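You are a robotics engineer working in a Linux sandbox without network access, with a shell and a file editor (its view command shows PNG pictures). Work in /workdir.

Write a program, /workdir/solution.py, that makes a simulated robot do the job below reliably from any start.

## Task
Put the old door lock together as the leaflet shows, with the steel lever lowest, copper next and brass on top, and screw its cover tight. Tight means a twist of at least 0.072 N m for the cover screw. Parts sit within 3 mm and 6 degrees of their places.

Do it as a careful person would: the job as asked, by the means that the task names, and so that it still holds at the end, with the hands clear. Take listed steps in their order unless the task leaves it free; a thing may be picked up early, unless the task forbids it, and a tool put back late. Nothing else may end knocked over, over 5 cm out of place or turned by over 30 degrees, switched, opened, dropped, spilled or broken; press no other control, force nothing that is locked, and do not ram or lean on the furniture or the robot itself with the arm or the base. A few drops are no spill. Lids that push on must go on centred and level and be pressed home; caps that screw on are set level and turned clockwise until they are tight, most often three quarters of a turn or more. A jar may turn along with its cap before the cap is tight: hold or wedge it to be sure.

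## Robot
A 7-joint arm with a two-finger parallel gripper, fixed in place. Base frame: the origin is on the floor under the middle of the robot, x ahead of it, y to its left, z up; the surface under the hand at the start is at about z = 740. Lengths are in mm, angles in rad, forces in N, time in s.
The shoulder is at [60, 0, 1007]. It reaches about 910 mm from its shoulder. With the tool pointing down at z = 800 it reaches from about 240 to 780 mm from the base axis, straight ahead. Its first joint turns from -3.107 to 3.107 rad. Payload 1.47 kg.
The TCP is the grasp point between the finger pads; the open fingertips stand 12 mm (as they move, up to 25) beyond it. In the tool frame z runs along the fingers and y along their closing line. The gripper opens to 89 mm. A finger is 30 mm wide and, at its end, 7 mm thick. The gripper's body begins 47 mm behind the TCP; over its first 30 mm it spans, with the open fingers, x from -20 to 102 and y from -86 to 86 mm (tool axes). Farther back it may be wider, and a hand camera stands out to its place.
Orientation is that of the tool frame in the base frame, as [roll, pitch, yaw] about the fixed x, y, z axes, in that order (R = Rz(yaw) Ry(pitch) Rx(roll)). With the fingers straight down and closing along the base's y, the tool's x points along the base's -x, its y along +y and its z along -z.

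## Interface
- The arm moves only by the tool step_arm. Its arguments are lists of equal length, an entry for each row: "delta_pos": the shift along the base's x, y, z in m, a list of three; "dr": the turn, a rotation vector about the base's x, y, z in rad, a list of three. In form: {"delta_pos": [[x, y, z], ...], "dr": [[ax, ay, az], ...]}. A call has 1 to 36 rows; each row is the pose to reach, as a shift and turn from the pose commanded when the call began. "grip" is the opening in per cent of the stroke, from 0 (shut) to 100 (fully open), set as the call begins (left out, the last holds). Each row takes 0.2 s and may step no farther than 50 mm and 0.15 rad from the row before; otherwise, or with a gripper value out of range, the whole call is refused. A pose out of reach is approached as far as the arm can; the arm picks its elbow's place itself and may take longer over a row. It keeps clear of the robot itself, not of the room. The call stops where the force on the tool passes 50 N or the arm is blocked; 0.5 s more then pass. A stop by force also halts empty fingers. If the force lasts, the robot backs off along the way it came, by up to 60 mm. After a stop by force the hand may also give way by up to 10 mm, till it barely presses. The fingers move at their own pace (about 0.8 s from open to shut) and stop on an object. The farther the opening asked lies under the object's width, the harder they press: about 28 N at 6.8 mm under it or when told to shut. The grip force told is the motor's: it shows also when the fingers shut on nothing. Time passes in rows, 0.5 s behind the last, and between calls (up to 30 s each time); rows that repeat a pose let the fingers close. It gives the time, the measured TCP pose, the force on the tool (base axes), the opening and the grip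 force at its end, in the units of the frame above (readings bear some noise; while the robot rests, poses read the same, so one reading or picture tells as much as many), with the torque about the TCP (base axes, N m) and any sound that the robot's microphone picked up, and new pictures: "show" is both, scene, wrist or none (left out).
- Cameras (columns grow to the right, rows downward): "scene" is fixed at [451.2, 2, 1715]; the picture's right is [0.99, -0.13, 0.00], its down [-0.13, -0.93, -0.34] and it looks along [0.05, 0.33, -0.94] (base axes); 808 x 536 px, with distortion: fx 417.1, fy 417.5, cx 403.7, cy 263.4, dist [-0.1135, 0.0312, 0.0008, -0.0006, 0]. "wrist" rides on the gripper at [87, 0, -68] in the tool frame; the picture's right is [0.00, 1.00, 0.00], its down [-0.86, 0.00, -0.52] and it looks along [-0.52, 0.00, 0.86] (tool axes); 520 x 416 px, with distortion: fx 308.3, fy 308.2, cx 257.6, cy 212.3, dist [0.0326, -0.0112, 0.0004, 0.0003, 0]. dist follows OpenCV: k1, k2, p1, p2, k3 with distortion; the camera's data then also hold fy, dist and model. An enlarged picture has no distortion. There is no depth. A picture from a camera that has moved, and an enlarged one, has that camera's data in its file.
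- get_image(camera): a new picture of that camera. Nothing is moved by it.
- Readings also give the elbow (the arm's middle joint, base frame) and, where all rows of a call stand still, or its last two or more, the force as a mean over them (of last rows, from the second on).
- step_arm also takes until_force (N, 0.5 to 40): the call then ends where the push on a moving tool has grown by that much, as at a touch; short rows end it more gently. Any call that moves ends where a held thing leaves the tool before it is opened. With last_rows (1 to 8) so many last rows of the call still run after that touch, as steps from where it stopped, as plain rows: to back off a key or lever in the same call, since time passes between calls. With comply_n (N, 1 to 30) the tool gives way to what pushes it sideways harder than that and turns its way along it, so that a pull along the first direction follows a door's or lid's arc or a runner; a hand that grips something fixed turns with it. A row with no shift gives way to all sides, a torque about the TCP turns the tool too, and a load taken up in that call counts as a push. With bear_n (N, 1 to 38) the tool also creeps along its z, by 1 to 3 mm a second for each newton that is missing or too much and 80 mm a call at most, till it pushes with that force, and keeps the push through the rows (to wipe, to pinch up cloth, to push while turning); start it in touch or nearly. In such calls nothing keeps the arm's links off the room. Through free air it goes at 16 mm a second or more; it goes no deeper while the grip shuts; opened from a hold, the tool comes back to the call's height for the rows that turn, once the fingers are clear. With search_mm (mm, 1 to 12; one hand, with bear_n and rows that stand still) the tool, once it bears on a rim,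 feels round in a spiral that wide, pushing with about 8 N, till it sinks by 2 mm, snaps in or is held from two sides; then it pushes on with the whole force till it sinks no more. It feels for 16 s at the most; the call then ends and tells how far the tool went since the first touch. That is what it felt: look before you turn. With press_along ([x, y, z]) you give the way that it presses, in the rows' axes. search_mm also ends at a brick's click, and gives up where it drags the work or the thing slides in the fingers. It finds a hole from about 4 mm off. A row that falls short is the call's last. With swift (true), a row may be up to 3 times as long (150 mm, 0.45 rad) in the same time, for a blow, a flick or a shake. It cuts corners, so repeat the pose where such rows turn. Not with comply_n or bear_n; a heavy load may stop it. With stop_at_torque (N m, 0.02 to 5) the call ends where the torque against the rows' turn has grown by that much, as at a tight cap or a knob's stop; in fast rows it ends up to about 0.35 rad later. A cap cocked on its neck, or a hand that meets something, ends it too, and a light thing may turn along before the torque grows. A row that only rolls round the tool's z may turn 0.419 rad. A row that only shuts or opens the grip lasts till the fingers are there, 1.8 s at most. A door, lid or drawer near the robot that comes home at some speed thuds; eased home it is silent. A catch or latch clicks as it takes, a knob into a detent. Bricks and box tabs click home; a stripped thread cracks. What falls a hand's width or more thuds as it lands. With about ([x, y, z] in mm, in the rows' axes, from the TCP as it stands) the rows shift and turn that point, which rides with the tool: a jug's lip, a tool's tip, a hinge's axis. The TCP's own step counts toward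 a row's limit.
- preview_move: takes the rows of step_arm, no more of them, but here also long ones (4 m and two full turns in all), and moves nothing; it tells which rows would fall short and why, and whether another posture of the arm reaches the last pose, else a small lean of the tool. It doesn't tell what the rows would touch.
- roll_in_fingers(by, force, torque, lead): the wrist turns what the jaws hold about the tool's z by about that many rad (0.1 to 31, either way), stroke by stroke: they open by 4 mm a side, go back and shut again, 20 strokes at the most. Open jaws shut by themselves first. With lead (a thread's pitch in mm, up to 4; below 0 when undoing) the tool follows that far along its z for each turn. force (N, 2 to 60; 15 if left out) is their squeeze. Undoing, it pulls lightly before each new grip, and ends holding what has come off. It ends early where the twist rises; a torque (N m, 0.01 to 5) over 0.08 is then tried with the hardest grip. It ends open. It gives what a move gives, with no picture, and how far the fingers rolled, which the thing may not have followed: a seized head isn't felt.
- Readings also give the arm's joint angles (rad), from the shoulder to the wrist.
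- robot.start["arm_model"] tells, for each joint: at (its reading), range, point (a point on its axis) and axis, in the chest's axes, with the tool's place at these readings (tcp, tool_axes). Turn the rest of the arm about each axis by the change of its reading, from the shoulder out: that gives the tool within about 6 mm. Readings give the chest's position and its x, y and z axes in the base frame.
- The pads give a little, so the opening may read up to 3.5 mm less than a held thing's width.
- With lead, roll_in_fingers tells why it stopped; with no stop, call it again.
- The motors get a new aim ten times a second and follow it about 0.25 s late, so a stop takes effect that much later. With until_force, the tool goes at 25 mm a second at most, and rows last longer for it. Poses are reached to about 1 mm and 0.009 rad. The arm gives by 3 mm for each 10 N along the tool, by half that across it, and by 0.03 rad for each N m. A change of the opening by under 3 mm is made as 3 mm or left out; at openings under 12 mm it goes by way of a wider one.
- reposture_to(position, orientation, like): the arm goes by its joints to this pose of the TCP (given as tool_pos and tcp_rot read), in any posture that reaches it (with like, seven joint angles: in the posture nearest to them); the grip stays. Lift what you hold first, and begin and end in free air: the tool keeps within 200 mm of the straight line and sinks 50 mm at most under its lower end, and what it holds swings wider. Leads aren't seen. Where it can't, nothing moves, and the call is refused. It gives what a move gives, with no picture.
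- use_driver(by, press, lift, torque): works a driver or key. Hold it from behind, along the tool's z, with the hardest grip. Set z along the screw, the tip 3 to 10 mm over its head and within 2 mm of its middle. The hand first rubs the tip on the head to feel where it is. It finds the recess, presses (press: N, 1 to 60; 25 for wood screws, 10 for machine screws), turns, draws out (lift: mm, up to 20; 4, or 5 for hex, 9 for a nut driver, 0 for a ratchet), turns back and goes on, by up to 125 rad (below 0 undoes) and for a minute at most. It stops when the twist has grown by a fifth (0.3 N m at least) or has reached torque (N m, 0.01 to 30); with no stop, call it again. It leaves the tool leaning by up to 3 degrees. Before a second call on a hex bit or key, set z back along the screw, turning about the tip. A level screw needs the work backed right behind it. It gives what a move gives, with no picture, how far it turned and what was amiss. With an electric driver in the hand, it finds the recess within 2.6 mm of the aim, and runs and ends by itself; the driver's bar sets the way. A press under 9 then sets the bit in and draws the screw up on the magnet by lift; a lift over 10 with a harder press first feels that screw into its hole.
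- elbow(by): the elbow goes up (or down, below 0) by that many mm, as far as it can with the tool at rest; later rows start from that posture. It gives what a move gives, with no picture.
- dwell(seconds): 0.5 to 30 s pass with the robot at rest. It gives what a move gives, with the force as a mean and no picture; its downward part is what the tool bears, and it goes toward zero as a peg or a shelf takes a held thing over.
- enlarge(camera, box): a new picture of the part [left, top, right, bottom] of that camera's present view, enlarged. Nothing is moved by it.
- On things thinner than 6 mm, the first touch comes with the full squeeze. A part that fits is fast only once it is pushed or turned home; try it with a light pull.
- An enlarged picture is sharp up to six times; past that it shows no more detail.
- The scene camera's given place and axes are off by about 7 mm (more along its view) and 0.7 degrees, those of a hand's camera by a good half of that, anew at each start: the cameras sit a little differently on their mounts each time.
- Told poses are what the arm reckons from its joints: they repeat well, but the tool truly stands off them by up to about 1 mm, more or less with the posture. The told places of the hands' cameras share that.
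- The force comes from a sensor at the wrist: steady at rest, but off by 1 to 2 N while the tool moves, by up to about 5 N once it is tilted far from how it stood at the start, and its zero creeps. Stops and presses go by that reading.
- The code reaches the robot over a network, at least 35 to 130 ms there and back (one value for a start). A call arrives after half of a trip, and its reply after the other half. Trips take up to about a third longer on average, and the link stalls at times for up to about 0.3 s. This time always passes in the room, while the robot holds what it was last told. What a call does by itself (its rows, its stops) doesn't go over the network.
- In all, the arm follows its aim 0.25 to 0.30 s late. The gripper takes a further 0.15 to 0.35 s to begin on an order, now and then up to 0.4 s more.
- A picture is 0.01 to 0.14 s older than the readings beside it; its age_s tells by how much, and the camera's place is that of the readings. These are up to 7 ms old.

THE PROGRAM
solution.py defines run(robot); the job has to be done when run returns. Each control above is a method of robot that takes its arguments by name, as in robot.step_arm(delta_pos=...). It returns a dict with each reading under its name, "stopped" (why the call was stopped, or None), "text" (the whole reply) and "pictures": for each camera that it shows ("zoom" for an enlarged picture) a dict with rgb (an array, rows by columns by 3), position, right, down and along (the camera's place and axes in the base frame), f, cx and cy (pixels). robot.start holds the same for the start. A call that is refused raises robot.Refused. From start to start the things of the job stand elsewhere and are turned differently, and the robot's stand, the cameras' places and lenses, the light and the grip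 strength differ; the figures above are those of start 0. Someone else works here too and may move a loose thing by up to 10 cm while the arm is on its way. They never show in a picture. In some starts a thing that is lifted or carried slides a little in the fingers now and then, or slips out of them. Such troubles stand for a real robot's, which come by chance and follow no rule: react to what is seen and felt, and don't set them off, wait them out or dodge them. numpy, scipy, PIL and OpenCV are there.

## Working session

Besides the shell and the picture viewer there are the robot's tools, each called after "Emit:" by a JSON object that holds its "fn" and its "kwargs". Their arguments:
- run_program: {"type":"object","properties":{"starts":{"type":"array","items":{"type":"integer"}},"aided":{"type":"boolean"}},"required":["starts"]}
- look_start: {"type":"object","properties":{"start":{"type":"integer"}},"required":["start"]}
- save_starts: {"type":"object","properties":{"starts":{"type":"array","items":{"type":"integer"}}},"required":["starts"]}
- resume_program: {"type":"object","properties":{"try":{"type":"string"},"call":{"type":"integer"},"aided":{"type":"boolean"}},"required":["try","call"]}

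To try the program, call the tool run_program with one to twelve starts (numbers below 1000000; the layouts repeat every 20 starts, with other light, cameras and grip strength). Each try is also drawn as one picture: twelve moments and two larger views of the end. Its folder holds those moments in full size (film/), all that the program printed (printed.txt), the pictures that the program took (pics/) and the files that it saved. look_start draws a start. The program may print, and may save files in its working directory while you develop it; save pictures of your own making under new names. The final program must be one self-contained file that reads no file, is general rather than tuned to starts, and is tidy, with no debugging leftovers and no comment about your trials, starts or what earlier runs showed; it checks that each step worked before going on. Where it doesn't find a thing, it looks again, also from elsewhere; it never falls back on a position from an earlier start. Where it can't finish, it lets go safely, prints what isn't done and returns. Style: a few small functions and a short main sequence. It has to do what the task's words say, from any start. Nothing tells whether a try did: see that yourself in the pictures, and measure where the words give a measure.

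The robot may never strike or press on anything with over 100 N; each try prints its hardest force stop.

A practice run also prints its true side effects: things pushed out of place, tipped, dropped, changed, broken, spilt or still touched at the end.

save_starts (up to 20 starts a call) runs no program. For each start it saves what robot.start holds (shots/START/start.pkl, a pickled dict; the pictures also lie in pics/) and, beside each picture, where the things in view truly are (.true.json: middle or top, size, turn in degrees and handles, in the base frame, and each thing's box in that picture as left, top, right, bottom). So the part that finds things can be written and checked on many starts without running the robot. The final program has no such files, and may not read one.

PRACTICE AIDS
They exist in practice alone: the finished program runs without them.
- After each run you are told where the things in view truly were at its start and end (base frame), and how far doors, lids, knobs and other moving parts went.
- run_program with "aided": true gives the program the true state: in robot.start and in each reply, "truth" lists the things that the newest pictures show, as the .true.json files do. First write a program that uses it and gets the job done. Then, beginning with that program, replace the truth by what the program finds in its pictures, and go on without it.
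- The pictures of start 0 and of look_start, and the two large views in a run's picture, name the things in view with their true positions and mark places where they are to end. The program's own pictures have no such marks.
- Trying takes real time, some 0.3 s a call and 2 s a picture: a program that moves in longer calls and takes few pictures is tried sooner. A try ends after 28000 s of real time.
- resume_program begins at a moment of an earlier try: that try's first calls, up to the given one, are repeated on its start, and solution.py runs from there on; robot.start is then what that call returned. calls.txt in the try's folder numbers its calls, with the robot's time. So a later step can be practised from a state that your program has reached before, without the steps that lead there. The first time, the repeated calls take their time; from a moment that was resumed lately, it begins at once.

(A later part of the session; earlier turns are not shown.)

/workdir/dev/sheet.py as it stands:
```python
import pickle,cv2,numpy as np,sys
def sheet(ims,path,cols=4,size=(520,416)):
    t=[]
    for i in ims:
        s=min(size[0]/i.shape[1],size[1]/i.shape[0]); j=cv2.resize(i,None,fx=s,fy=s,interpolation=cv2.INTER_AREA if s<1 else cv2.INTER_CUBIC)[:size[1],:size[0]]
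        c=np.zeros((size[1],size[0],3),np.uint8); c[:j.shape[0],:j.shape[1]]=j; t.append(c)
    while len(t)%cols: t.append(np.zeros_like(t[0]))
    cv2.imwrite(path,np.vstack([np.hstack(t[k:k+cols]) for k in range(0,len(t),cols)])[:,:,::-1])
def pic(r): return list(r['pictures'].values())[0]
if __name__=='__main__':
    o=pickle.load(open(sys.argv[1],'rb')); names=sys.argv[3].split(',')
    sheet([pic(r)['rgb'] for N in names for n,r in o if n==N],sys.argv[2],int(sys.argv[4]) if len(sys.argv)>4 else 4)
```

```bash
cd /workdir; cat src/d_job.py
```

```text
# ---------------------------------------------------------------- the parts

@dataclass
class Grip:
    tips: tuple           # where on the part the fingertips go
    heading: float        # the camera's side, in the part's frame
    width: float          # between the pads
    pitches: tuple = (0,)
    rolls: tuple = (0,)


@dataclass(eq=False)
class Part:
    name: str
    shape: Shape
    seat: tuple           # its place in the frame of the case, or of the cover for what goes on that
    hover: float          # height over its seat from which it is let down
    grips: list           # the first fits it; a second only serves to fetch it nearer
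    symmetry: int = 1
    on_cover: bool = False
    in_rack: tuple = None
    pose: np.ndarray = None
    placed: bool = False


def kit():
    lean, tilt = (0, 5, 10, 15, 20), (-18, -12, -6, 0, 6, 12, 18)
    return [
        Part('hub', HUB, (*HUB_AT, 0), 22, [Grip((0, 2, 5), 90, 22, lean)], symmetry=2),
        Part('dead bolt', DEAD_BOLT, (-20.5, -16, 0), 24,
             [Grip((3, 0, -1), 180, 20), Grip((-45, 0, 1), 180, 25.6, tilt, tilt)]),
        Part('latch bolt', LATCH, (-46.5, 30, 0), 24,
             [Grip((11, 0, 2), 180, 6), Grip((-20, 0, 1), 180, 18, tilt, tilt)]),
        Part('steel lever', lever_shape(13.6, 6.9), (*PIVOT_AT, 3), 20, [Grip((-25, -0.8, -1.5), 180, 25.6)]),
        Part('copper lever', lever_shape(14.7, 7.7), (*PIVOT_AT, 6), 17, [Grip((-25, -1.3, -1.5), 180, 26.7)]),
        Part('brass lever', lever_shape(16, 8.4), (*PIVOT_AT, 9), 14, [Grip((-25, -2, -1.5), 180, 28)]),
        Part('cover', COVER, (0, 0, 16), 13, [Grip((0, -4.5, 5), 180, 7)]),
        Part('screw', SCREW, (*SCREW_AT, -12.3), 22, [Grip((0, 0, 15), 150, 8.6)], on_cover=True, in_rack=(-77.5, 0, 16)),
        Part('rose', ROSE, (*HUB_AT, 3.2), 20, [Grip((0, 6, -1), 90, 46, lean)], symmetry=12, on_cover=True),
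        Part('knob', KNOB, (*HUB_AT, -14), 36, [Grip((0, 0, 50), 90, 50.4)], symmetry=4, on_cover=True, in_rack=(67.5, 0, 4)),
        Part('key', KEY, (*KEY_AT, -16), 26, [Grip((0, 0, 48), 180, 4)], on_cover=True, in_rack=(-12.5, 0, 4)),
    ]


def metal(picture, T):
    """What a lever at T is made of, by its colour."""
    face = np.mgrid[-36:-8:2, -8:9:2, 3:4].reshape(3, -1).T
    pixels = np.float32(picture.project(apply(inv(picture.camera) @ T, face)))
    red, green, blue = np.median(cv2.remap(picture.rgb, pixels[None], None, cv2.INTER_LINEAR)[0], axis=0) + 1
    print('      colour', red, green, blue)
    return 'steel' if blue > 0.6 * red else 'brass' if green > 0.6 * red else 'copper'


# ---------------------------------------------------------------- the job

PLAY = 4.5
SPOTS = (-220, 120), (-220, -70), (230, 130), (230, -70), (20, 150), (0, -130)


class Bench:
    def __init__(self, robot):
        self.hand, self.parts = Hand(robot), kit()
        self.case = self.rack = self.table = self.held = None

    def things(self, but=None):
        """The (shape, pose) pairs of all that has been seen."""
        known = [(CASE, self.case), (RACK, self.rack)] + [(part.shape, part.pose) for part in self.parts]
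        return [(shape, T) for shape, T in known if T is not None and shape is not but]

    def obstacles(self, but=None):
        return np.concatenate([shape.at(T) for shape, T in self.things(but)])

    def sight(self, shape, T, sigma, pictures=None, frame=None):
        pictures = pictures or [self.hand.look(shape.at(T), 3 + 2 * max(sigma[:3]))]
        return locate(pictures, shape, T, sigma, self.things(shape) + self.hand.fingers(), frame)

    def travel(self, goal, part=None):
        """Up, across and down, no higher than the hand and the part in it need to clear all that is known."""
        hand, points = self.hand, self.obstacles(part and part.shape)
        boxes = hand_boxes(hand.width)
        if part:
            load = part.shape.at(self.held)
            boxes = np.r_[boxes, [(load.min(0), load.max(0))]]
        for height in self.table + 45 + boxes[..., 2].max() + np.arange(0, 150, 8):
            ends = [raised(T, max(0, height - T[2, 3])) for T in (hand.pose, goal)]
            if not any(clash(T, boxes, points, 5) for T in path(*ends, 15)):
                break
        poses = path(hand.pose, ends[0], 15) + path(*ends, 35) + path(ends[1], goal, 15)
        if not hand.follow(poses + [goal] * 2):
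            raise Trouble('the arm was stopped: ' + hand.reply['stopped'])

    def find_case(self):
        hand = self.hand
        side, table = bearing(hand.pose[:3, 3]), 740 + FLOOR
        for k, swing in enumerate((0, 35, -35, 70, -70, 15, -15, 105, -105)):
            spot = spin(side + swing) @ pose(560, 0, table)
            T = hand.viewpoint(spot[:3, 3], 420)
            if k == 0:
                orientation = Rotation.from_matrix(T[:3, :3]).as_euler('xyz').tolist()
                hand.read(hand.robot.reposture_to(position=T[:3, 3].tolist(), orientation=orientation,
                                                  like=[np.radians(side), -0.3, 0, 2, 0, 1, 0]))
            hand.go(T)
            score, x = guesses(hand.look(), CASE, spot, spot, np.array([80, 100, 0.1, 0.1, 0.1, 1e3]), (), 1)[0][0]
            print('case score', score, x)
            if score > 0.27:
                T = spot @ pose(*x)
                picture = [hand.look(CASE.at(T), 25)]
                self.case, fit = max((self.sight(CASE, raised(T, z) @ spin(turn), [4, 4, 3, 0.3, 0.3, 1.5], picture)
                                      for z in (-8, 0, 8) for turn in (0, 180)), key=lambda found: found[1])
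                if fit > 0.45:
                    return
        raise Trouble('the case was not found')

    def calibrate(self):
        """Finds how the camera sits on the hand, from turns of the wrist over the case and a touch of its floor."""
        hand, views, rough = self.hand, [], self.case
        side, over = bearing(rough[:3, 0]), apply(rough, (-10, -10, 80))
        for heading, height in (90, 70), (90, 0), (-10, 0), (190, 0):
            hand.go(hand_pose(over + height * UP, side + heading))
            picture = [hand.look(CASE.at(rough), 15)]
            T, fit = max((self.sight(CASE, raised(rough, z), [6, 6, 3, 0.5, 0.5, 1], picture) for z in (-8, -4, 0, 4, 8)),
                         key=lambda found: found[1])
            T, fit = self.sight(CASE, T, [1, 1, 1, 0.5, 0.5, 0.5], picture)
            if fit > 0.4:
                views.append((picture[0].camera, T))
                rough = pose(0, 0, T[2, 3] - rough[2, 3]) @ rough
        if len(views) < 3:
            raise Trouble('the case could not be measured')
        marks, sigma = CASE.points[::200], np.r_[5, 5, 5, 0.5, 0.5, 0.5, 10, 10, 10, 0.5, 0.5, 2]

        def misses(x):
            seen = [apply(camera @ pose(*x[:6]) @ inv(camera) @ T, marks) for camera, T in views]
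            return np.r_[x / sigma, np.ravel(seen - apply(rough @ pose(*x[6:]), marks))]
        x = least_squares(misses, np.zeros(12)).x
        print('calibration', x, np.abs(misses(x)[12:]).max(), misses(x)[12:].std())
        case = rough @ pose(*x[6:])
        hand.grip(14)
        floor = hand_pose(apply(case, (-12, -14, 0)) + fingertips(14) * UP, side + 180)
        hand.go(raised(floor, 30))
        error = hand.lower(raised(floor, -15), UP) - 15
        if abs(error) > 12:
            raise Trouble('the floor of the case was not felt where it was seen')
        hand.go(raised(floor, 40))
        hand.mount = inv(hand.told_camera) @ pose(0, 0, -error) @ hand.told_camera @ pose(*x[:6])
        self.table = case[2, 3] + error - FLOOR
        self.case = pose(*case[:2, 3], self.table + FLOOR) @ spin(bearing(case[:3, 0]))
        print('touch', error, self.case[:3, 3], hand.mount[:3, 3])

    def spot(self, shape, picture, spot, count):
        """The poses near a spot, lying flat, that a closer look bears out for the shape."""
        for score, x in guesses(picture, shape, spot, spot @ pose(*-shape.middle[:2]), np.array([75, 55, 0.1, 0.1, 0.1, 1e3]), (), count)[0]:
            T = spot @ pose(*x) @ pose(*-shape.middle[:2])
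            print('   guess', _name(shape), round(float(score), 2), apply(inv(self.case) @ T, shape.middle), x[5].round())
            if score > 0.3:
                close = [self.hand.look(shape.at(T), 15)]
                flips = [T @ pose(*shape.middle) @ spin(turn) @ pose(*-shape.middle) for turn in (0, 180)]
                T, fit = max((self.sight(shape, T, [2.5, 2.5, 1, 0.5, 0.5, 3], close) for T in flips), key=lambda found: found[1])
                if fit > 0.5:
                    yield T, close[0]

    def survey(self, wanted, first=()):
        """Looks over the bench around the case until the wanted parts are found."""
        for part in wanted:
            part.pose = None
        for place in [*first, *SPOTS]:
            missing = [part for part in wanted if part.pose is None]
            if not missing:
                break
            spot = self.case @ pose(*place, -FLOOR)
            self.travel(self.hand.viewpoint(spot[:3, 3], 300))
            picture = self.hand.look()
            levers = {part.name: part for part in missing if 'lever' in part.name}
            if levers:
                for T, close in self.spot(self.parts[4].shape, picture, raised(spot, 14), 4):
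                    name = metal(close, T) + ' lever'
                    if name in levers:
                        levers.pop(name).pose = T
            if self.rack is None:
                for T, _ in self.spot(RACK, picture, spot, 1):
                    self.rack = T if T[:3, 0] @ self.case[:3, 0] > 0 else T @ spin(180)
            for part in missing:
                if part.in_rack and self.rack is not None:
                    part.pose = self.rack @ pose(*part.in_rack)
                elif not part.in_rack and 'lever' not in part.name:
                    part.pose = next(self.spot(part.shape, picture, spot, 1), [None])[0]

    def plan(self, part):
        """The best grip that the arm reaches, clear of other things and of a leaflet that may lean behind the part."""
        foot = max(160, part.shape.at(inv(self.case) @ part.pose)[:, 1].max() + 20)
        x, z = np.mgrid[-400:400:10, 0:200:10].reshape(2, -1)
        points = np.r_[self.obstacles(part.shape), apply(self.case, np.c_[x, foot + z / 2, z - FLOOR])]
        points = points[norm(points - part.pose[:3, 3], axis=1) < 250]
        options = []
        for rank, grip in enumerate(part.grips):
            opening = grip.width + 2 * PLAY
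            for turn in np.arange(part.symmetry) * 360 / part.symmetry:
                for pitch, roll in [(p, r) for p in grip.pitches for r in grip.rolls]:
                    lift = 15 * np.sin(np.radians(abs(pitch))) + (opening / 2 + 7) * np.sin(np.radians(abs(roll)))
                    G = hand_pose(grip.tips + lift * UP, grip.heading) @ pose(0, 0, 0, roll, pitch, 0) @ pose(0, 0, -fingertips(grip.width))
                    T = part.pose @ spin(turn) @ G
                    if self.hand.reaches(T):
                        cost = 100 * rank + abs(pitch) + abs(roll) + abs(wrist_roll(T)) / 30
                        options.append((cost + 200 * bool(clash(T, hand_boxes(opening), points, 1.5)), turn, grip, G))
        if not options:
            raise Trouble(f'the {part.name} is out of reach')
        cost, turn, grip, G = min(options, key=lambda option: option[0])
        part.pose = part.pose @ spin(turn)
        print('plan', round(cost), turn, grip.tips, lean_of(G), wrist_roll(part.pose @ G).round())
        return grip, G

    def pick(self, part):
        """Takes the part up; returns the grip, or None if it has to be looked for or tried again."""
        hand = self.hand
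        grip, G = self.plan(part)
        hand.grip(grip.width + 2 * PLAY)
        self.travel(part.pose @ G @ pose(0, 0, -30 - part.shape.high[2] + grip.tips[2]))
        tip = 3 * ('lever' in part.name)
        for sigma in [3, 3, 0.5 + tip / 3, tip, tip, 3], [1, 1, 0.5 + tip / 6, tip / 3, tip / 3, 1]:
            T, fit = self.sight(part.shape, part.pose, sigma)
            if fit < 0.4:
                return self.survey([part], [apply(inv(self.case) @ part.pose, part.shape.middle)[:2]])
            part.pose = T
            goal = part.pose @ G
            hand.go(goal @ pose(0, 0, -6 - part.shape.high[2] + grip.tips[2]), pace=10)
        left = hand.lower(goal, -goal[:3, 2])
        print('lowered', left, apply(inv(goal), hand.pose[:3, 3]))
        if left < 3.5:
            self.held = inv(hand.pose) @ part.pose
            hand.grip(0)
            print('gripped', hand.width, hand.reply['grasp_force'], hand.reply['force'], hand.reply['moment'])
            if abs(hand.width - grip.width) < 3:
                hand.move(raised(hand.pose, 40), pace=8, rest=2)
                if self.measure(part, 2):
                    return grip
        hand.grip(grip.width + 2 * PLAY)
        hand.go(raised(hand.pose, 30))

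    def measure(self, part, doubt=1):
        """Measures how the part sits in the fingers; returns the picture, or None if it is not there."""
        hand = self.hand
        frame = hand.pose @ pose(0, 0, fingertips(hand.width) - 3)
        picture = hand.look(part.shape.at(hand.pose @ self.held), 8)
        T, fit = self.sight(part.shape, hand.pose @ self.held, np.array([1, 0.8, 0.5, 0.7, 1.2, 1.2]) * doubt, [picture], frame)
        print('held', round(fit, 2), apply(inv(frame) @ T, part.shape.middle) - apply(inv(frame) @ hand.pose @ self.held, part.shape.middle), turn_of(inv(hand.pose) @ T @ inv(self.held)), hand.width)
        if fit > 0.35 and hand.width > 1.5:
            self.held, part.pose = inv(hand.pose) @ T, T
            return picture

    def set_aside(self, part):
        """Lays the held part on the free strip behind the case, where it can be gripped from straight above."""
        points = self.obstacles(part.shape)
        spots = [self.case @ pose(x, 110, -FLOOR) for x in range(-60, 140, 20)]
        T = min(spots, key=lambda T: clash(T, [(part.shape.low, part.shape.high + 50 * UP)], points, 16) + abs(T[0, 3] - spots[3][0, 3]) / 1e3)
        goal = T @ inv(self.held)
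        self.travel(raised(goal, 15), part)
        self.hand.lower(raised(goal, -5), UP)
        part.pose = T
        self.hand.grip(self.hand.width + 8)
        self.hand.go(raised(self.hand.pose, 35), pace=10)

    def place(self, part):
        hand, cover = self.hand, self.parts[6]
        shape, base = (COVER, cover.pose) if part.on_cover else (CASE, self.case)
        self.travel(raised(base @ pose(*part.seat), part.hover) @ inv(self.held), part)
        for attempt in range(3):
            close = self.measure(part)
            if close is None:
                raise Trouble('lost')
            seen, fit = self.sight(shape, base, [0.7, 0.7, 0.4, 0.1, 0.1, 0.3], [hand.look(shape.at(base)), close])
            seat = seen @ pose(*part.seat)
            goal = seat @ inv(self.held)
            print('clash', clash(goal, hand_boxes(hand.width), self.obstacles(part.shape), 0))
            hand.settle(raised(goal, part.hover - 3))
            left = hand.lower(raised(goal, -3), UP) - 3
            print('lowered', round(left, 2), apply(inv(goal), hand.pose[:3, 3]), hand.reply['force'], hand.reply['moment'], hand.reply['stopped'])
            if left < 2.5 + 6 * (part.shape is LATCH) or part.name == 'screw':
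                break
            hand.look(part.shape.at(hand.pose @ self.held), 8)
            hand.go(raised(goal, part.hover), pace=8)
        if part.name == 'screw':
            return self.tighten(part)
        hand.grip(hand.width + 5)
        hand.go(raised(hand.pose, 35), pace=10)
        part.pose, fit = self.sight(part.shape, seat, [1, 1, 1, 1, 1, 2])
        print('placed', round(fit, 2), apply(inv(seat), part.pose[:3, 3]), turn_of(inv(seat) @ part.pose))

    def tighten(self, part):
        hand = self.hand
        for k in range(4):
            hand.read(hand.robot.roll_in_fingers(by=6.3, force=25, torque=0.11, lead=0.8))
            print(hand.reply['text'])
            part.pose, fit = self.sight(part.shape, hand.pose @ self.held, [1, 1, 1, 1, 1, 0])
            print('screw at', apply(inv(self.parts[6].pose), part.pose[:3, 3]))
        hand.go(raised(hand.pose, 35), pace=10)


def run(robot):
    bench = Bench(robot)
    bench.find_case()
    bench.calibrate()
    bench.survey(bench.parts)
    for part in bench.parts:
        for attempt in range(4):
            print('==', part.name, bench.hand.reply['time'])
            grip = bench.pick(part)
            if grip is part.grips[0]:
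                bench.place(part)
                break
            if grip:
                bench.set_aside(part)
```

```bash
cd /workdir; cat src/debug.py src/exp1.py; ls; ls dev runs shots; cat dev/show.py dev/raw.py
```

```text
# ================================================================ development only
import os, pickle, time
np.set_printoptions(precision=2, suppress=True, linewidth=200)
_locate, _run, TRUTH, LOG = locate, run, {}, []
SHAPES = {'CASE': CASE, 'COVER': COVER, 'HUB': HUB, 'DEAD_BOLT': DEAD_BOLT, 'LATCH': LATCH, 'SCREW': SCREW, 'ROSE': ROSE, 'KEY': KEY, 'KNOB': KNOB, 'RACK': RACK, 'DRIVER': DRIVER, 'FINGER': FINGER}
def _name(shape):
    for k, v in SHAPES.items():
        if v is shape: return k
    return 'LEVER%d' % round(-shape.low[1] - 1) if abs(shape.high[2] - 4) < .1 else 'X'
def locate(pictures, shape, T, sigma, others=(), frame=None):
    t = time.process_time()
    R, fit = _locate(pictures, shape, T, sigma, others, frame)
    n = len(LOG)
    LOG.append(dict(pictures=[(p.data, p.mount) for p in pictures], shape=_name(shape), T=T, sigma=sigma, others=[(_name(s), P) for s, P in others], frame=frame, R=R, fit=fit))
    print(f'      [{n}] {_name(shape)} fit {fit:.2f} moved {apply(R, shape.middle) - apply(T, shape.middle)} {turn_of(inv(T) @ R)} {time.process_time() - t:.1f}s')
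    return R, fit
_init = Picture.__init__
def _picture(self, data, mount):
    _init(self, data, mount)
    self.data, self.mount = dict(data, rgb=cv2.imencode('.jpg', data['rgb'], [cv2.IMWRITE_JPEG_QUALITY, 98, cv2.IMWRITE_JPEG_SAMPLING_FACTOR, cv2.IMWRITE_JPEG_SAMPLING_FACTOR_444])[1]), mount
Picture.__init__ = _picture
def run(robot):
    for t in robot.start.get('truth', []): TRUTH[t['name']] = t
    try:
        _run(robot)
    finally:
        pickle.dump(LOG, open('log.pkl', 'wb'))

_survey = Bench.survey
def _truth_survey(self, wanted, first=()):
    if not TRUTH or len(first): return _survey(self, wanted, first)
    for part in wanted:
        t = next(t for n, t in TRUTH.items() if n.endswith(part.name))
        part.pose = pose(*t['centre'][:2], t['foot_top_z'][0] - 740 + self.table, 0, 0, t['yaw']) @ pose(30 * ('lever' in part.name), 1 * ('lever' in part.name))
    self.rack = self.parts[-1].pose @ inv(pose(*self.parts[-1].in_rack))
Bench.survey = _truth_survey

def show(hand, tag):
    r = hand.reply
    print(tag, r['time'], r['tool_pos'], round(heading_of(hand.pose),1), 'F', r['force'], 'M', r['moment'], 'w', r['width'], r['grasp_force'], (r['stopped'] or '')[:60], [l for l in r['text'].split('\n') if 'sound' in l or 'hear' in l or 'crack' in l], r['joint angles'])
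def run(robot):
    robot.start = dict(robot.get_image(camera='wrist'), **{k: v for k, v in robot.start.items() if k != 'pictures'})
    b = Bench(robot); hand = b.hand
    hand.mount = pose(7.48, 4.05, -4.69, 0.2, 0.17, -0.03)
    b.table = 740.1; b.case = pose(427.38, 378.52, 761.11, 0, 0, -45)
    b.parts[6].pose = cover = b.case @ pose(0, 0, 16.3)
    def truth():
        r = robot.enlarge(camera='wrist', box=[200, 10, 320, 106])
        print('    truth', [(t['name'], t['yaw'], t['centre'], t['tilt']) for t in r.get('truth', []) if 'screw' in t['name']])
    hand.grip(42)
    hand.go(raised(hand.pose, 100))
    rest = pose(0, 0, 7.5, 0, -2.7, 0)
    D = pose(319, 300, b.table, 0, 0, -44) @ pose(-101.5) @ rest
    d = Part('driver', DRIVER, None, 0, [], pose=D)
    b.parts.append(d)
    t = 57
    G = pose(148, 0, 0) @ pose(0, 0, 0, 0, t + 2.7, 0) @ hand_pose((0, 0, 0), 180) @ pose(0, 0, -fingertips(33))
    print('z', (D @ G)[:3, 2], 'x', (D @ G)[:3, 0], 'tips', apply(D @ G, (-15, 0, fingertips(33))) - b.table * UP)
    hand.go(raised(D @ G, 120)); show(hand, 'over')
    hand.go(raised(D @ G, 45))
    d.pose, fit = b.sight(DRIVER, D, [3, 3, 0.5, 0, 0.3, 3])
    hand.go(raised(d.pose @ G, 25))
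    d.pose, fit = b.sight(DRIVER, d.pose, [1, 1, 0.5, 0, 0.3, 1]); home = d.pose
    left = hand.lower(d.pose @ G, UP); show(hand, f'lowered {left}')
    b.held = inv(hand.pose) @ d.pose
    hand.grip(0); show(hand, 'shut')
    hand.go(raised(hand.pose, 40), pace=8); show(hand, 'lifted')
    b.measure(d, 2)
    hand.go(raised(hand.pose, 200))
    top = cover @ pose(*SCREW_AT, 3.2 + 4.5)
    upright = lambda top, h: top @ spin(h - 180) @ pose(0, 0, 0, 0, -90, 0)
    hand.go(raised(upright(top, 225), 60) @ inv(b.held), pace=20); show(hand, 'upright')
    b.measure(d, 2)
    hand.go(raised(upright(top, 225), 8) @ inv(b.held), pace=10)
    for k in range(2):
        close = hand.look([top[:3, 3]], 25)
        frame = hand.pose @ pose(-8, 0, 10)
        T, fit = b.sight(DRIVER, hand.pose @ b.held, [0.5, 0.3, 0.5, 0.3, 0.5, 0.3], [hand.look(DRIVER.at(hand.pose @ b.held)), close], frame)
        b.held = inv(hand.pose) @ T; d.pose = T
        S, fit = b.sight(SCREW, top @ pose(0, 0, -20), [1, 1, 0.3, 0, 0, 0], [close])
        top = S @ pose(0, 0, 20)
        hand.settle(raised(upright(top, 225), 5) @ inv(b.held))
    truth()
    left = hand.lower(raised(upright(top, 225), -6) @ inv(b.held), UP) - 6; show(hand, f'touch {left}')
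    truth()
    hand.follow([hand.pose] * 8, bear_n=8, press_along=[0, 0, -1]); show(hand, 'bear'); 
    for k in range(40):
        tip = (hand.pose @ b.held)[:3, 3]
        hand.read(robot.step_arm(delta_pos=[[0,0,0]] * 3, dr=[[0,0,-np.radians(a)] for a in (2, 4, 4)], about=(tip - hand.pose[:3, 3]).tolist(), bear_n=8, press_along=[0, 0, -1]))
        tip = (hand.pose @ b.held)[:3, 3]
        twist = hand.reply['moment'][2] + np.cross(hand.pose[:3, 3] - tip, hand.reply['force'])[2] / 1000
        show(hand, f'{k} tip {tip - top[:3, 3]} twist {hand.reply["moment"][2]:.2f}')
        truth()
        if hand.reply['moment'][2] > 0.7 or k > 30: break
    hand.go(raised(hand.pose, 30), pace=8); show(hand, 'off')
    b.measure(d, 2)
_run = run
def run(robot):
    try: _run(robot)
    finally: pickle.dump(LOG, open('log.pkl', 'wb'))
__pycache__
build.sh
dev
pics
runs
shots
solution.py
src
start0
truths.txt
dev:
base.py
cal0.py
cal1.py
fit1.pkl
fit2.py
fitshape.py
geo.py
ims.pkl
models0.py
o2.py
orth.py
raw.py
rect.py
rings.py
runs
sheet.py
show.py
t_cal.py
t_fing.py
t_search.py
tri.py

runs:
002_start0
003_start0
004_start0
005_start0
006_start0
007_start0
008_start0
009_start0
010_start0
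011_start0
012_start0
013_start0

shots:
0
1
10
11
12
13
14
15
16
17
18
19
2
3
4
5
6
7
8
9
"""show.py RUN n,n,n [cols] : overlays of logged fits"""
import sys,pickle,glob
sys.path.insert(0,'/workdir/dev')
exec(''.join(open(f'/workdir/src/{f}.py').read() for f in ('a_shapes','b_vision')))
from sheet import sheet
np.set_printoptions(precision=2,suppress=True,linewidth=200)
LEVER14,LEVER15,LEVER16=lever_shape(13.6,6.9),lever_shape(14.7,7.7),lever_shape(16,8.4)
def log(run): return pickle.load(open(glob.glob(f'/workdir/runs/{run}*/log.pkl')[0],'rb'))
def pics(e): return [Picture(dict(d,rgb=cv2.imdecode(d['rgb'],1)),m) for d,m in e['pictures']]
def others(e): return [(globals()[n],P) for n,P in e['others'] if n in globals()]
def draw(pic,shape,T,oth=(),label=''):
    gain=min(3,230/np.percentile(pic.rgb,99))
    im=cv2.resize(np.clip(pic.rgb*gain,0,255).astype(np.uint8),None,fx=2,fy=2,interpolation=cv2.INTER_CUBIC)
    i=pic.outline(shape,T,oth); C=inv(pic.camera)@T
    if len(i):
        w=nearest_edges(pic,shape,i,C,.25)[2]
        for u,k in zip(pic.project(apply(C,shape.points[i])),w): cv2.circle(im,(int(round((u[0]*2+.5)*4)),int(round((u[1]*2+.5)*4))),7,(0,255,0) if k>.3 else (255,0,255),-1,cv2.LINE_AA,2)
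    cv2.putText(im,label,(8,34),0,1.1,(255,255,0),2)
    return im
if __name__=='__main__':
    L=log(sys.argv[1]); ims=[]
    for n in eval('['+sys.argv[2]+']'):
        e=L[n]
        for p in pics(e): ims.append(draw(p,globals()[e['shape']],e['R'],others(e),f"{n} {e['shape']} {e['fit']:.2f}"))
    cols=int(sys.argv[3]) if len(sys.argv)>3 else 3; w=min(1040,2000//cols)
    sheet(ims,'/workdir/pics/a.png',cols,(w,w*4//5))
"""raw.py RUN k,k,k cols : the k-th pictures that the program took"""
import sys,glob,cv2,numpy as np
sys.path.insert(0,'/workdir/dev')
from sheet import sheet
F=sorted(glob.glob(glob.glob(f'/workdir/runs/{sys.argv[1]}*')[0]+'/pics/*.png'),key=lambda f:int(f.split('/')[-1].split('_')[0]))
ims=[]
for k in eval('['+sys.argv[2]+']'):
    im=cv2.imread(F[k])[:,:,::-1]; im=np.ascontiguousarray(np.clip(im*min(3,240/np.percentile(im,99)),0,255).astype(np.uint8)); cv2.putText(im,str(k),(5,20),0,.6,(255,255,0),1); ims.append(im)
cols=int(sys.argv[3]); w=min(1040,2000//cols)
sheet(ims,'/workdir/pics/a.png',cols,(w,w*4//5))
print(len(F))
```

```bash
cd /workdir; cat runs/008_start0/printed.txt | head -150; cat shots/0/pics/*scene*.true.json | head -c 3500; ls shots/0/pics
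```

```text
case score 0.5018830033564106 [  -4.5 -130.4   -0.    -0.    -0.  -100. ]
      [0] CASE fit 0.60 moved [ 2.43 -2.58  1.99] [-0.34  0.07 -1.02] 1.3s
      [1] CASE fit 0.49 moved [ 2.63 -2.76  2.04] [ 0.33 -0.37 -1.  ] 0.8s
      [2] CASE fit 0.53 moved [ 1.73 -1.95 -5.21] [-0.45 -0.62 -1.08] 0.7s
      [3] CASE fit 0.42 moved [ 1.45 -1.64 -5.18] [ 0.54  1.12 -1.08] 0.6s
      [4] CASE fit 0.43 moved [-0.33  1.71 -4.2 ] [-0.22  0.2  -1.03] 0.6s
      [5] CASE fit 0.34 moved [ 2.54 -1.04 -3.3 ] [ 0.13  0.52 -1.02] 0.6s
      [6] CASE fit 0.41 moved [-0.86  0.44  1.89] [ 0.7  -0.59 -0.09] 0.5s
      [7] CASE fit 0.41 moved [-0.43  0.19 -0.99] [ 1.05 -0.63 -0.1 ] 0.5s
      [8] CASE fit 0.68 moved [ 0.41 -0.45  0.09] [ 0.16  0.1  -0.11] 0.4s
      [9] CASE fit 0.68 moved [ 0.41 -0.45 -3.9 ] [ 0.16  0.1  -0.11] 0.4s
      [10] CASE fit 0.41 moved [ 1.73 -1.5  -2.43] [-0.67 -0.15 -0.04] 0.4s
      [11] CASE fit 0.68 moved [ 0. -0.  0.] [ 0.  0. -0.] 0.3s
      [12] CASE fit 0.40 moved [-2.37  0.48  1.67] [-0.33 -0.35  0.08] 0.6s
      [13] CASE fit 0.45 moved [ 1.93 -1.91  0.57] [ 0.92 -0.3  -0.02] 0.5s
      [14] CASE fit 0.65 moved [ 0.65 -0.4   0.21] [ 0.16  0.07 -0.11] 0.6s
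      [15] CASE fit 0.43 moved [ 1.91 -1.43 -0.12] [-0.47 -0.1  -0.05] 0.6s
      [16] CASE fit 0.30 moved [ 0.9  -0.23 -0.7 ] [-1.54 -0.48 -0.05] 0.6s
      [17] CASE fit 0.66 moved [0.03 0.03 0.04] [0.09 0.01 0.01] 0.4s
      [18] CASE fit 0.26 moved [11.23  6.51  0.76] [0.46 0.19 0.04] 0.6s
      [19] CASE fit 0.36 moved [12.15  1.38  0.97] [0.58 0.12 0.02] 0.6s
      [20] CASE fit 0.60 moved [12.93 -2.16 -0.05] [ 0.61  0.1  -0.11] 0.6s
      [21] CASE fit 0.37 moved [13.9  -6.1  -0.88] [ 0.54  0.28 -0.12] 0.6s
      [22] CASE fit 0.24 moved [12.5  -9.4   0.09] [ 0.16 -0.12 -0.14] 0.6s
      [23] CASE fit 0.62 moved [ 0.03 -0.03  0.01] [0.02 0.03 0.  ] 0.6s
      [24] CASE fit 0.33 moved [  4.86 -11.43   1.43] [ 0.69 -0.79 -0.29] 0.6s
      [25] CASE fit 0.36 moved [  3.19 -11.38  -0.33] [0.57 0.02 0.07] 0.7s
      [26] CASE fit 0.54 moved [  0.95 -12.55   0.07] [ 0.3  -0.25 -0.11] 0.6s
      [27] CASE fit 0.34 moved [ -0.34 -13.17  -0.94] [-0.13 -0.7  -0.24] 0.7s
      [28] CASE fit 0.24 moved [ 1.61 -9.97  0.12] [ 1.76 -0.74 -0.07] 0.7s
      [29] CASE fit 0.56 moved [-0. -0.  0.] [ 0.01 -0.    0.  ] 0.5s
calibration [ 7.5   1.05  0.26  0.2   0.17 -0.03  8.73 -0.19 -0.04  0.4  -0.04  0.01] 0.1618796482586049 0.058599878294542815
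touch 5.788521723827898 [427.38 378.52 761.11] [ 7.48  4.05 -4.69]
== hub 50.1
plan 5 180.0 (0, 2, 5) [-0. -0. -0.] -148.0
      [30] HUB fit 0.03 moved [ 1.76 -0.95 -0.  ] [ 0.    0.   -0.28] 0.3s
   guess HUB 0.44 [ 30.81 108.55 -11.6 ] -153.0
      [31] HUB fit 0.73 moved [-0.57 -1.56  0.34] [ 0.05  0.02 -1.16] 0.2s
      [32] HUB fit 0.73 moved [-0.57 -1.56  0.34] [-0.05 -0.02 -1.16] 0.2s
== hub 67.9
plan 5 180.0 (0, 2, 5) [-0. -0. -0.] -149.0
      [33] HUB fit 0.72 moved [0.13 0.19 0.16] [-0.   0.  -0.1] 0.3s
      [34] HUB fit 0.76 moved [ 0.15 -0.14  0.1 ] [ 0.    0.   -0.01] 0.1s
lowered -0.4753424661272615 [0.04 0.31 0.48]
gripped 22.1 27.8 [-0.1, -0.3, -0.1] [0.03, -0.04, 0.01]
      [35] HUB fit 0.79 moved [-0.72  0.11 -0.1 ] [0.17 0.23 0.05] 0.2s
held 0.79 [0.14 0.72 0.1 ] [ 0.23  0.17 -0.05] 22.1
      [36] HUB fit 0.78 moved [-0.32  1.04  0.  ] [-0.07  0.   -0.06] 0.1s
held 0.78 [ 0.51 -0.96 -0.01] [ 0.01 -0.07  0.06] 22.1
      [37] CASE fit 0.59 moved [-0.16  0.06  0.1 ] [-0.13  0.03 -0.1 ] 0.8s
clash 0
lowered 1.0 [ 0.19 -0.   -1.  ] [0.4, -0.7, 1.0] [0.07, 0.07, 0.01] stopped in row 4: the force on the tool changed by as much as was asked; the commanded pose now lies on the row's line, as far along as the tool got
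      [38] HUB fit 0.75 moved [ 0.19 -0.11  0.53] [-0.1   0.16 -0.14] 0.2s
placed 0.75 [0.19 0.04 0.53] [-0.1   0.16 -0.14]
== dead bolt 112.6
plan 2 0.0 (3, 0, -1) [ 0. -0.  0.] 75.0
      [39] DEAD_BOLT fit 0.84 moved [0.06 0.35 0.18] [-0.   -0.   -0.42] 0.3s
      [40] DEAD_BOLT fit 0.83 moved [0.09 0.33 0.15] [-0.   -0.    0.02] 0.1s
lowered 0.23262485384312734 [ 0.63  0.43 -0.23]
gripped 19.9 28.1 [-0.4, -0.4, 2.6] [0.12, 0.15, -0.01]
      [41] DEAD_BOLT fit 0.82 moved [0.89 0.16 0.03] [ 0.03 -0.25  0.28] 0.3s
held 0.82 [-0.55  0.72 -0.03] [-0.03 -0.25 -0.28] 19.9
      [42] DEAD_BOLT fit 0.74 moved [-0.2   0.03 -0.33] [-0.04  0.25 -0.1 ] 0.2s
held 0.74 [ 0.17 -0.12  0.33] [0.04 0.25 0.1 ] 19.9
      [43] CASE fit 0.65 moved [0.06 0.12 0.3 ] [ 0.   -0.04  0.02] 0.7s
clash 0
lowered 0.25 [ 0.84  0.13 -0.25] [0.1, -0.3, 0.0] [0.01, 0.04, 0.01] stopped in row 5: the force on the tool changed by as much as was asked; the commanded pose now lies on the row's line, as far along as the tool got
      [44] DEAD_BOLT fit 0.84 moved [-0.02  0.75 -0.16] [-0.04 -0.27  0.06] 0.3s
placed 0.84 [-0.51  0.51 -0.16] [-0.04 -0.27  0.06]
== latch bolt 150.3
plan 121 0.0 (-20, 0, 1) [18. -0.  0.] 80.0
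      [45] LATCH fit 0.68 moved [0.43 0.02 0.26] [ 0.   -0.   -0.57] 0.3s
      [46] LATCH fit 0.69 moved [-0.27  0.17  0.29] [ 0.   -0.   -0.01] 0.1s
lowered 0.6181462161029374 [-0.15 -0.08 -0.62]
gripped 19.7 27.9 [0.0, -0.4, -0.1] [0.03, 0.01, 0.02]
      [47] LATCH fit 0.78 moved [ 0.28 -0.85  0.79] [ 0.68 -0.56 -0.5 ] 0.2s
held 0.78 [-0.8  -0.16 -0.88] [-0.68 -0.69  0.3 ] 19.7
== latch bolt 179.2
plan 3 0.0 (11, 0, 2) [ 0. -0.  0.] 94.0
      [48] LATCH fit 0.79 moved [-0.23  0.3   0.42] [-0.   -0.    0.36] 0.3s
      [49] LATCH fit 0.78 moved [0.24 0.2  0.34] [-0. -0. -0.] 0.1s
lowered 0.75654460716237 [-0.05  0.03 -0.76]
gripped 6.0 27.2 [0.3, 0.0, -0.3] [-0.01, 0.05, 0.01]
      [50] LATCH fit 0.78 moved [1.1  0.29 0.33] [-0.01 -0.28 -0.14] 0.2s
held 0.78 [-0.57  0.98 -0.33] [ 0.   -0.28  0.14] 6.0
      [51] LATCH fit 0.76 moved [-0.52 -0.18  0.07] [-0.06 -0.25 -0.24] 0.1s
held 0.76 [ 0.25 -0.5  -0.06] [ 0.06 -0.25  0.24] 6.0
      [52] CASE fit 0.62 moved [0.18 0.05 0.24] [-0.14 -0.13  0.04] 0.8s
clash 16
lowered 5.58 [ 0.25  0.58 -5.58] [0.1, -0.8, 0.0] [0.05, 0.05, 0.02] stopped in row 3: the force on the tool changed by as much as was asked; the commanded pose now lies on the row's line, as far along as the tool got
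      [53] LATCH fit 0.89 moved [-0.02  0.54  1.  ] [-0.14 -0.36  0.55] 0.1s
placed 0.89 [-0.34  0.35  1.  ] [-0.14 -0.36  0.55]
== steel lever 214.0
plan 2 0.0 (-25, -0.8, -1.5) [ 0. -0.  0.] 70.0
      [54] LEVER14 fit 0.93 moved [-0.07  0.38  0.97] [-0.89  0.1  -0.01] 0.2s
      [55] LEVER14 fit 0.92 moved [-0.02  0.17 -0.05] [-0.03 -0.    0.01] 0.1s
lowered -0.2258493871140318 [0.27 0.19 0.23]
gripped 25.7 28.1 [0.6, -0.4, 0.4] [0.07, 0.09, 0.03]
      [56] LEVER14 fit 0.88 moved [ 0.24  0.17 -0.4 ] [ 0.08 -0.05 -0.04] 0.2s
held 0.88 [-0.05  0.3   0.39] [-0.08 -0.05  0.04] 25.7
      [57] LEVER14 fit 0.71 moved [0.37 0.44 0.14] [ 0.06 -0.17  0.1 ] 0.1s
held 0.71 [ 0.05  0.57 -0.15] [-0.06 -0.17 -0.1 ] 25.7
      [58] CASE fit 0.63 moved [0.01 0.08 0.28] [-0.02 -0.02  0.03] 0.7s
clash 0
lowered 0.68 [ 0.55  0.32 -0.68] [0.4, -0.7, 0.1] [0.1, 0.07, 0.03] stopped in row 4: the force on the tool changed by as much as was asked; the commanded pose now lies on the row's line, as far along as the tool got
      [59] LEVER14 fit 0.87 moved [-0.44  0.16  0.48] [-0.12  0.09  0.08] 0.5s
placed 0.87 [-0.43 -0.16  0.43] [-0.12  0.09  0.08]
== copper lever 247.9
plan 2 0.0 (-25, -1.3, -1.5) [ 0. -0.  0.] 72.0
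      [60] LEVER15 fit 0.90 moved [0.56 0.97 0.69] [-0.65 -0.06 -0.04] 0.2s
      [61] LEVER15 fit 0.90 moved [0.02 0.09 0.07] [-0.07  0.03  0.  ] 0.1s
lowered 0.27146433182722624 [ 0.33 -0.07 -0.27]
gripped 26.9 28.3 [0.5, -0.1, 0.9] [0.07, 0.03, 0.03]
      [62] LEVER15 fit 0.87 moved [ 0.23  0.59 -0.22] [-0.09 -0.04 -0.11] 0.2s
held 0.87 [0.25 0.58 0.21] [ 0.09 -0.04  0.11] 26.9
      [63] LEVER15 fit 0.79 moved [0.02 0.12 0.04] [0.04 0.07 0.01] 0.2s
held 0.79 [ 0.07  0.1  -0.04] [-0.04  0.07 -0.01] 26.9
      [64] CASE fit 0.62 moved [ 0.13  0.31 -0.01] [ 0.   -0.01  0.02] 0.7s
clash 0
lowered 0.59 [-0.35 -0.41 -0.59] [0.1, -0.2, 0.1] [0.06, 0.01, 0.02] stopped in row 5: the force on the tool changed by as much as was asked; the commanded pose now lies on the row's line, as far along as the tool got
      [65] LEVER15 fit 0.79 moved [-0.1  -0.43  1.  ] [0.01 0.07 0.05] 0.2s
placed 0.79 [ 0.23 -0.35  0.96] [0.01 0.07 0.05]
== brass lever 281.3
plan 2 0.0 (-25, -2, -1.5) [ 0. -0.  0.] 68.0
      [66] LEVER16 fit 0.90 moved [0.2  0.82 0.78] [-0.28 -0.05 -0.04] 0.3s
      [67] LEVER16 fit 0.87 moved [0.02 0.19 0.02] [-0.08  0.14  0.04] 0.1s
lowered 0.0036753413631749952 [ 0.37 -0.42 -0.  ]
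gripped 28.1 28.1 [0.2, 0.1, 0.5] [0.01, 0.02, 0.02]
      [68] LEVER16 fit 0.83 moved [-0.02 -0.28 -0.17] [-0.12 -0.12  0.59] 0.2s
held 0.83 [-0.18 -0.21  0.17] [ 0.12 -0.12 -0.59] 28.1
      [69] LEVER16 fit 0.78 moved [ 0.18 -0.01  0.17] [ 0.02 -0.13  0.11] 0.2s
held 0.78 [-0.13  0.12 -0.17] [-0.02 -0.13 -0.11] 28.1
      [70] CASE fit 0.62 moved [0.19 0.28 0.22] [-0.   -0.03  0.02] 0.6s
clash 5
lowered 0.5 [ 0.82  0.2  -0.5 ] [0.6, -0.6, 0.3] [0.07, 0.12, 0.04] stopped in row 4: the force on the tool changed by as much as was asked; the commanded pose now lies on the row's line, as far along as the tool got
      [71] LEVER16 fit 0.81 moved [-0.42 -0.14  0.7 ] [ 0.14  0.01 -0.01] 0.2s
placed 0.81 [-0.19 -0.4   0.7 ] [ 0.14  0.01 -0.01]
== cover 314.7
plan 4 0.0 (0, -4.5, 5) [ 0. -0.  0.] 118.0
      [72] COVER fit 0.73 moved [-0.83  0.72  0.57] [-0.    0.    0.22] 0.5s
      [73] COVER fit 0.71 moved [-0.01 -0.1  -0.08] [-0.    0.   -0.02] 0.3s
lowered -0.3983932413898623 [-0.28 -0.29  0.4 ]
gripped 7.9 28.0 [-1.4, -0.6, 2.5] [0.21, 0.22, 0.17]
      [74] COVER fit 0.73 moved [ 0.59  0.04 -0.33] [-0.49 -0.28 -0.18] 0.5s
held 0.73 [-0.37  0.46  0.33] [ 0.49 -0.28  0.18] 7.9
      [75] COVER fit 0.73 moved [ 0.01  0.03 -0.22] [-0.07 -0.08  0.04] 0.3s
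held 0.73 [0.02 0.03 0.22] [ 0.07 -0.08 -0.04] 7.9
      [76] CASE fit 0.72 moved [ 0.34 -0.19 -0.64] [-0.05 -0.09  0.12] 0.7s
clash 0
lowered 1.13 [ 0.37  0.55 -1.13] [0.3, -0.3, -2.3] [0.13, 0.13, 0.03] stopped in row 4: the force on the tool changed by as much as was asked; the commanded pose now lies on the row's line, as far along as the tool got
{"time_s": 0.0, "things": [{"name": "latch bolt", "centre": [450.0, 659.0, 747.0], "size": [84.0, 22.0, 14.0], "yaw": -43.0, "tilt": 0, "foot_top_z": [740.0, 755.0], "box": [355, 149, 385, 169]}, {"name": "dead bolt", "centre": [300.0, 596.0, 748.0], "size": [131.0, 26.0, 15.0], "yaw": -42.0, "tilt": 0, "foot_top_z": [740.0, 755.0], "box": [294, 168, 338, 202]}, {"name": "spindle hub", "centre": [585.0, 406.0, 750.0], "size": [22.0, 39.0, 19.0], "yaw": -23.0, "tilt": 0, "foot_top_z": [740.0, 759.0], "box": [431, 227, 440, 243]}, {"name": "steel lever", "centre": [219.0, 481.0, 755.0], "size": [79.0, 26.0, 3.0], "yaw": -45.0, "tilt": 0, "foot_top_z": [754.0, 757.0], "box": [273, 215, 301, 238]}, {"name": "copper lever", "centre": [258.0, 520.0, 755.0], "size": [79.0, 27.0, 3.0], "yaw": -45.0, "tilt": 0, "foot_top_z": [754.0, 757.0], "box": [287, 200, 315, 221]}, {"name": "brass lever", "centre": [179.0, 441.0, 755.0], "size": [79.0, 28.0, 3.0], "yaw": -45.0, "tilt": 0, "foot_top_z": [754.0, 757.0], "box": [257, 232, 285, 255]}, {"name": "lock cover", "centre": [526.0, 131.0, 748.0], "size": [150.0, 116.0, 16.0], "yaw": -48.0, "tilt": 0, "foot_top_z": [740.0, 756.0], "box": [389, 309, 471, 390]}, {"name": "knob rose", "centre": [656.0, 323.0, 744.0], "size": [46.0, 46.0, 9.0], "yaw": -17.0, "tilt": 0, "foot_top_z": [740.0, 749.0], "box": [460, 253, 478, 272]}, {"name": "door knob", "centre": [668.0, 194.0, 781.0], "size": [50.0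, 50.0, 74.0], "yaw": -45.0, "tilt": 0, "foot_top_z": [744.0, 818.0], "box": [479, 295, 502, 317]}, {"name": "door key", "centre": [612.0, 251.0, 777.0], "size": [28.0, 6.0, 67.0], "yaw": -45.0, "tilt": 0, "foot_top_z": [744.0, 811.0], "box": [454, 282, 466, 292]}, {"name": "cover screw", "centre": [566.0, 297.0, 766.0], "size": [9.0, 9.0, 20.0], "yaw": -45.0, "tilt": 0, "foot_top_z": [756.0, 776.0]}, {"name": "cross screwdriver", "centre": [319.0, 300.0, 755.0], "size": [204.0, 34.0, 31.0], "yaw": 136.0, "tilt": 0, "foot_top_z": [740.0, 771.0], "handles": [[360.0, 261.0, 755.0]], "box": [301, 268, 369, 319]}]}000_scene.json
000_scene.png
000_scene.true.json
000_wrist.json
000_wrist.png
000_wrist.true.json
```

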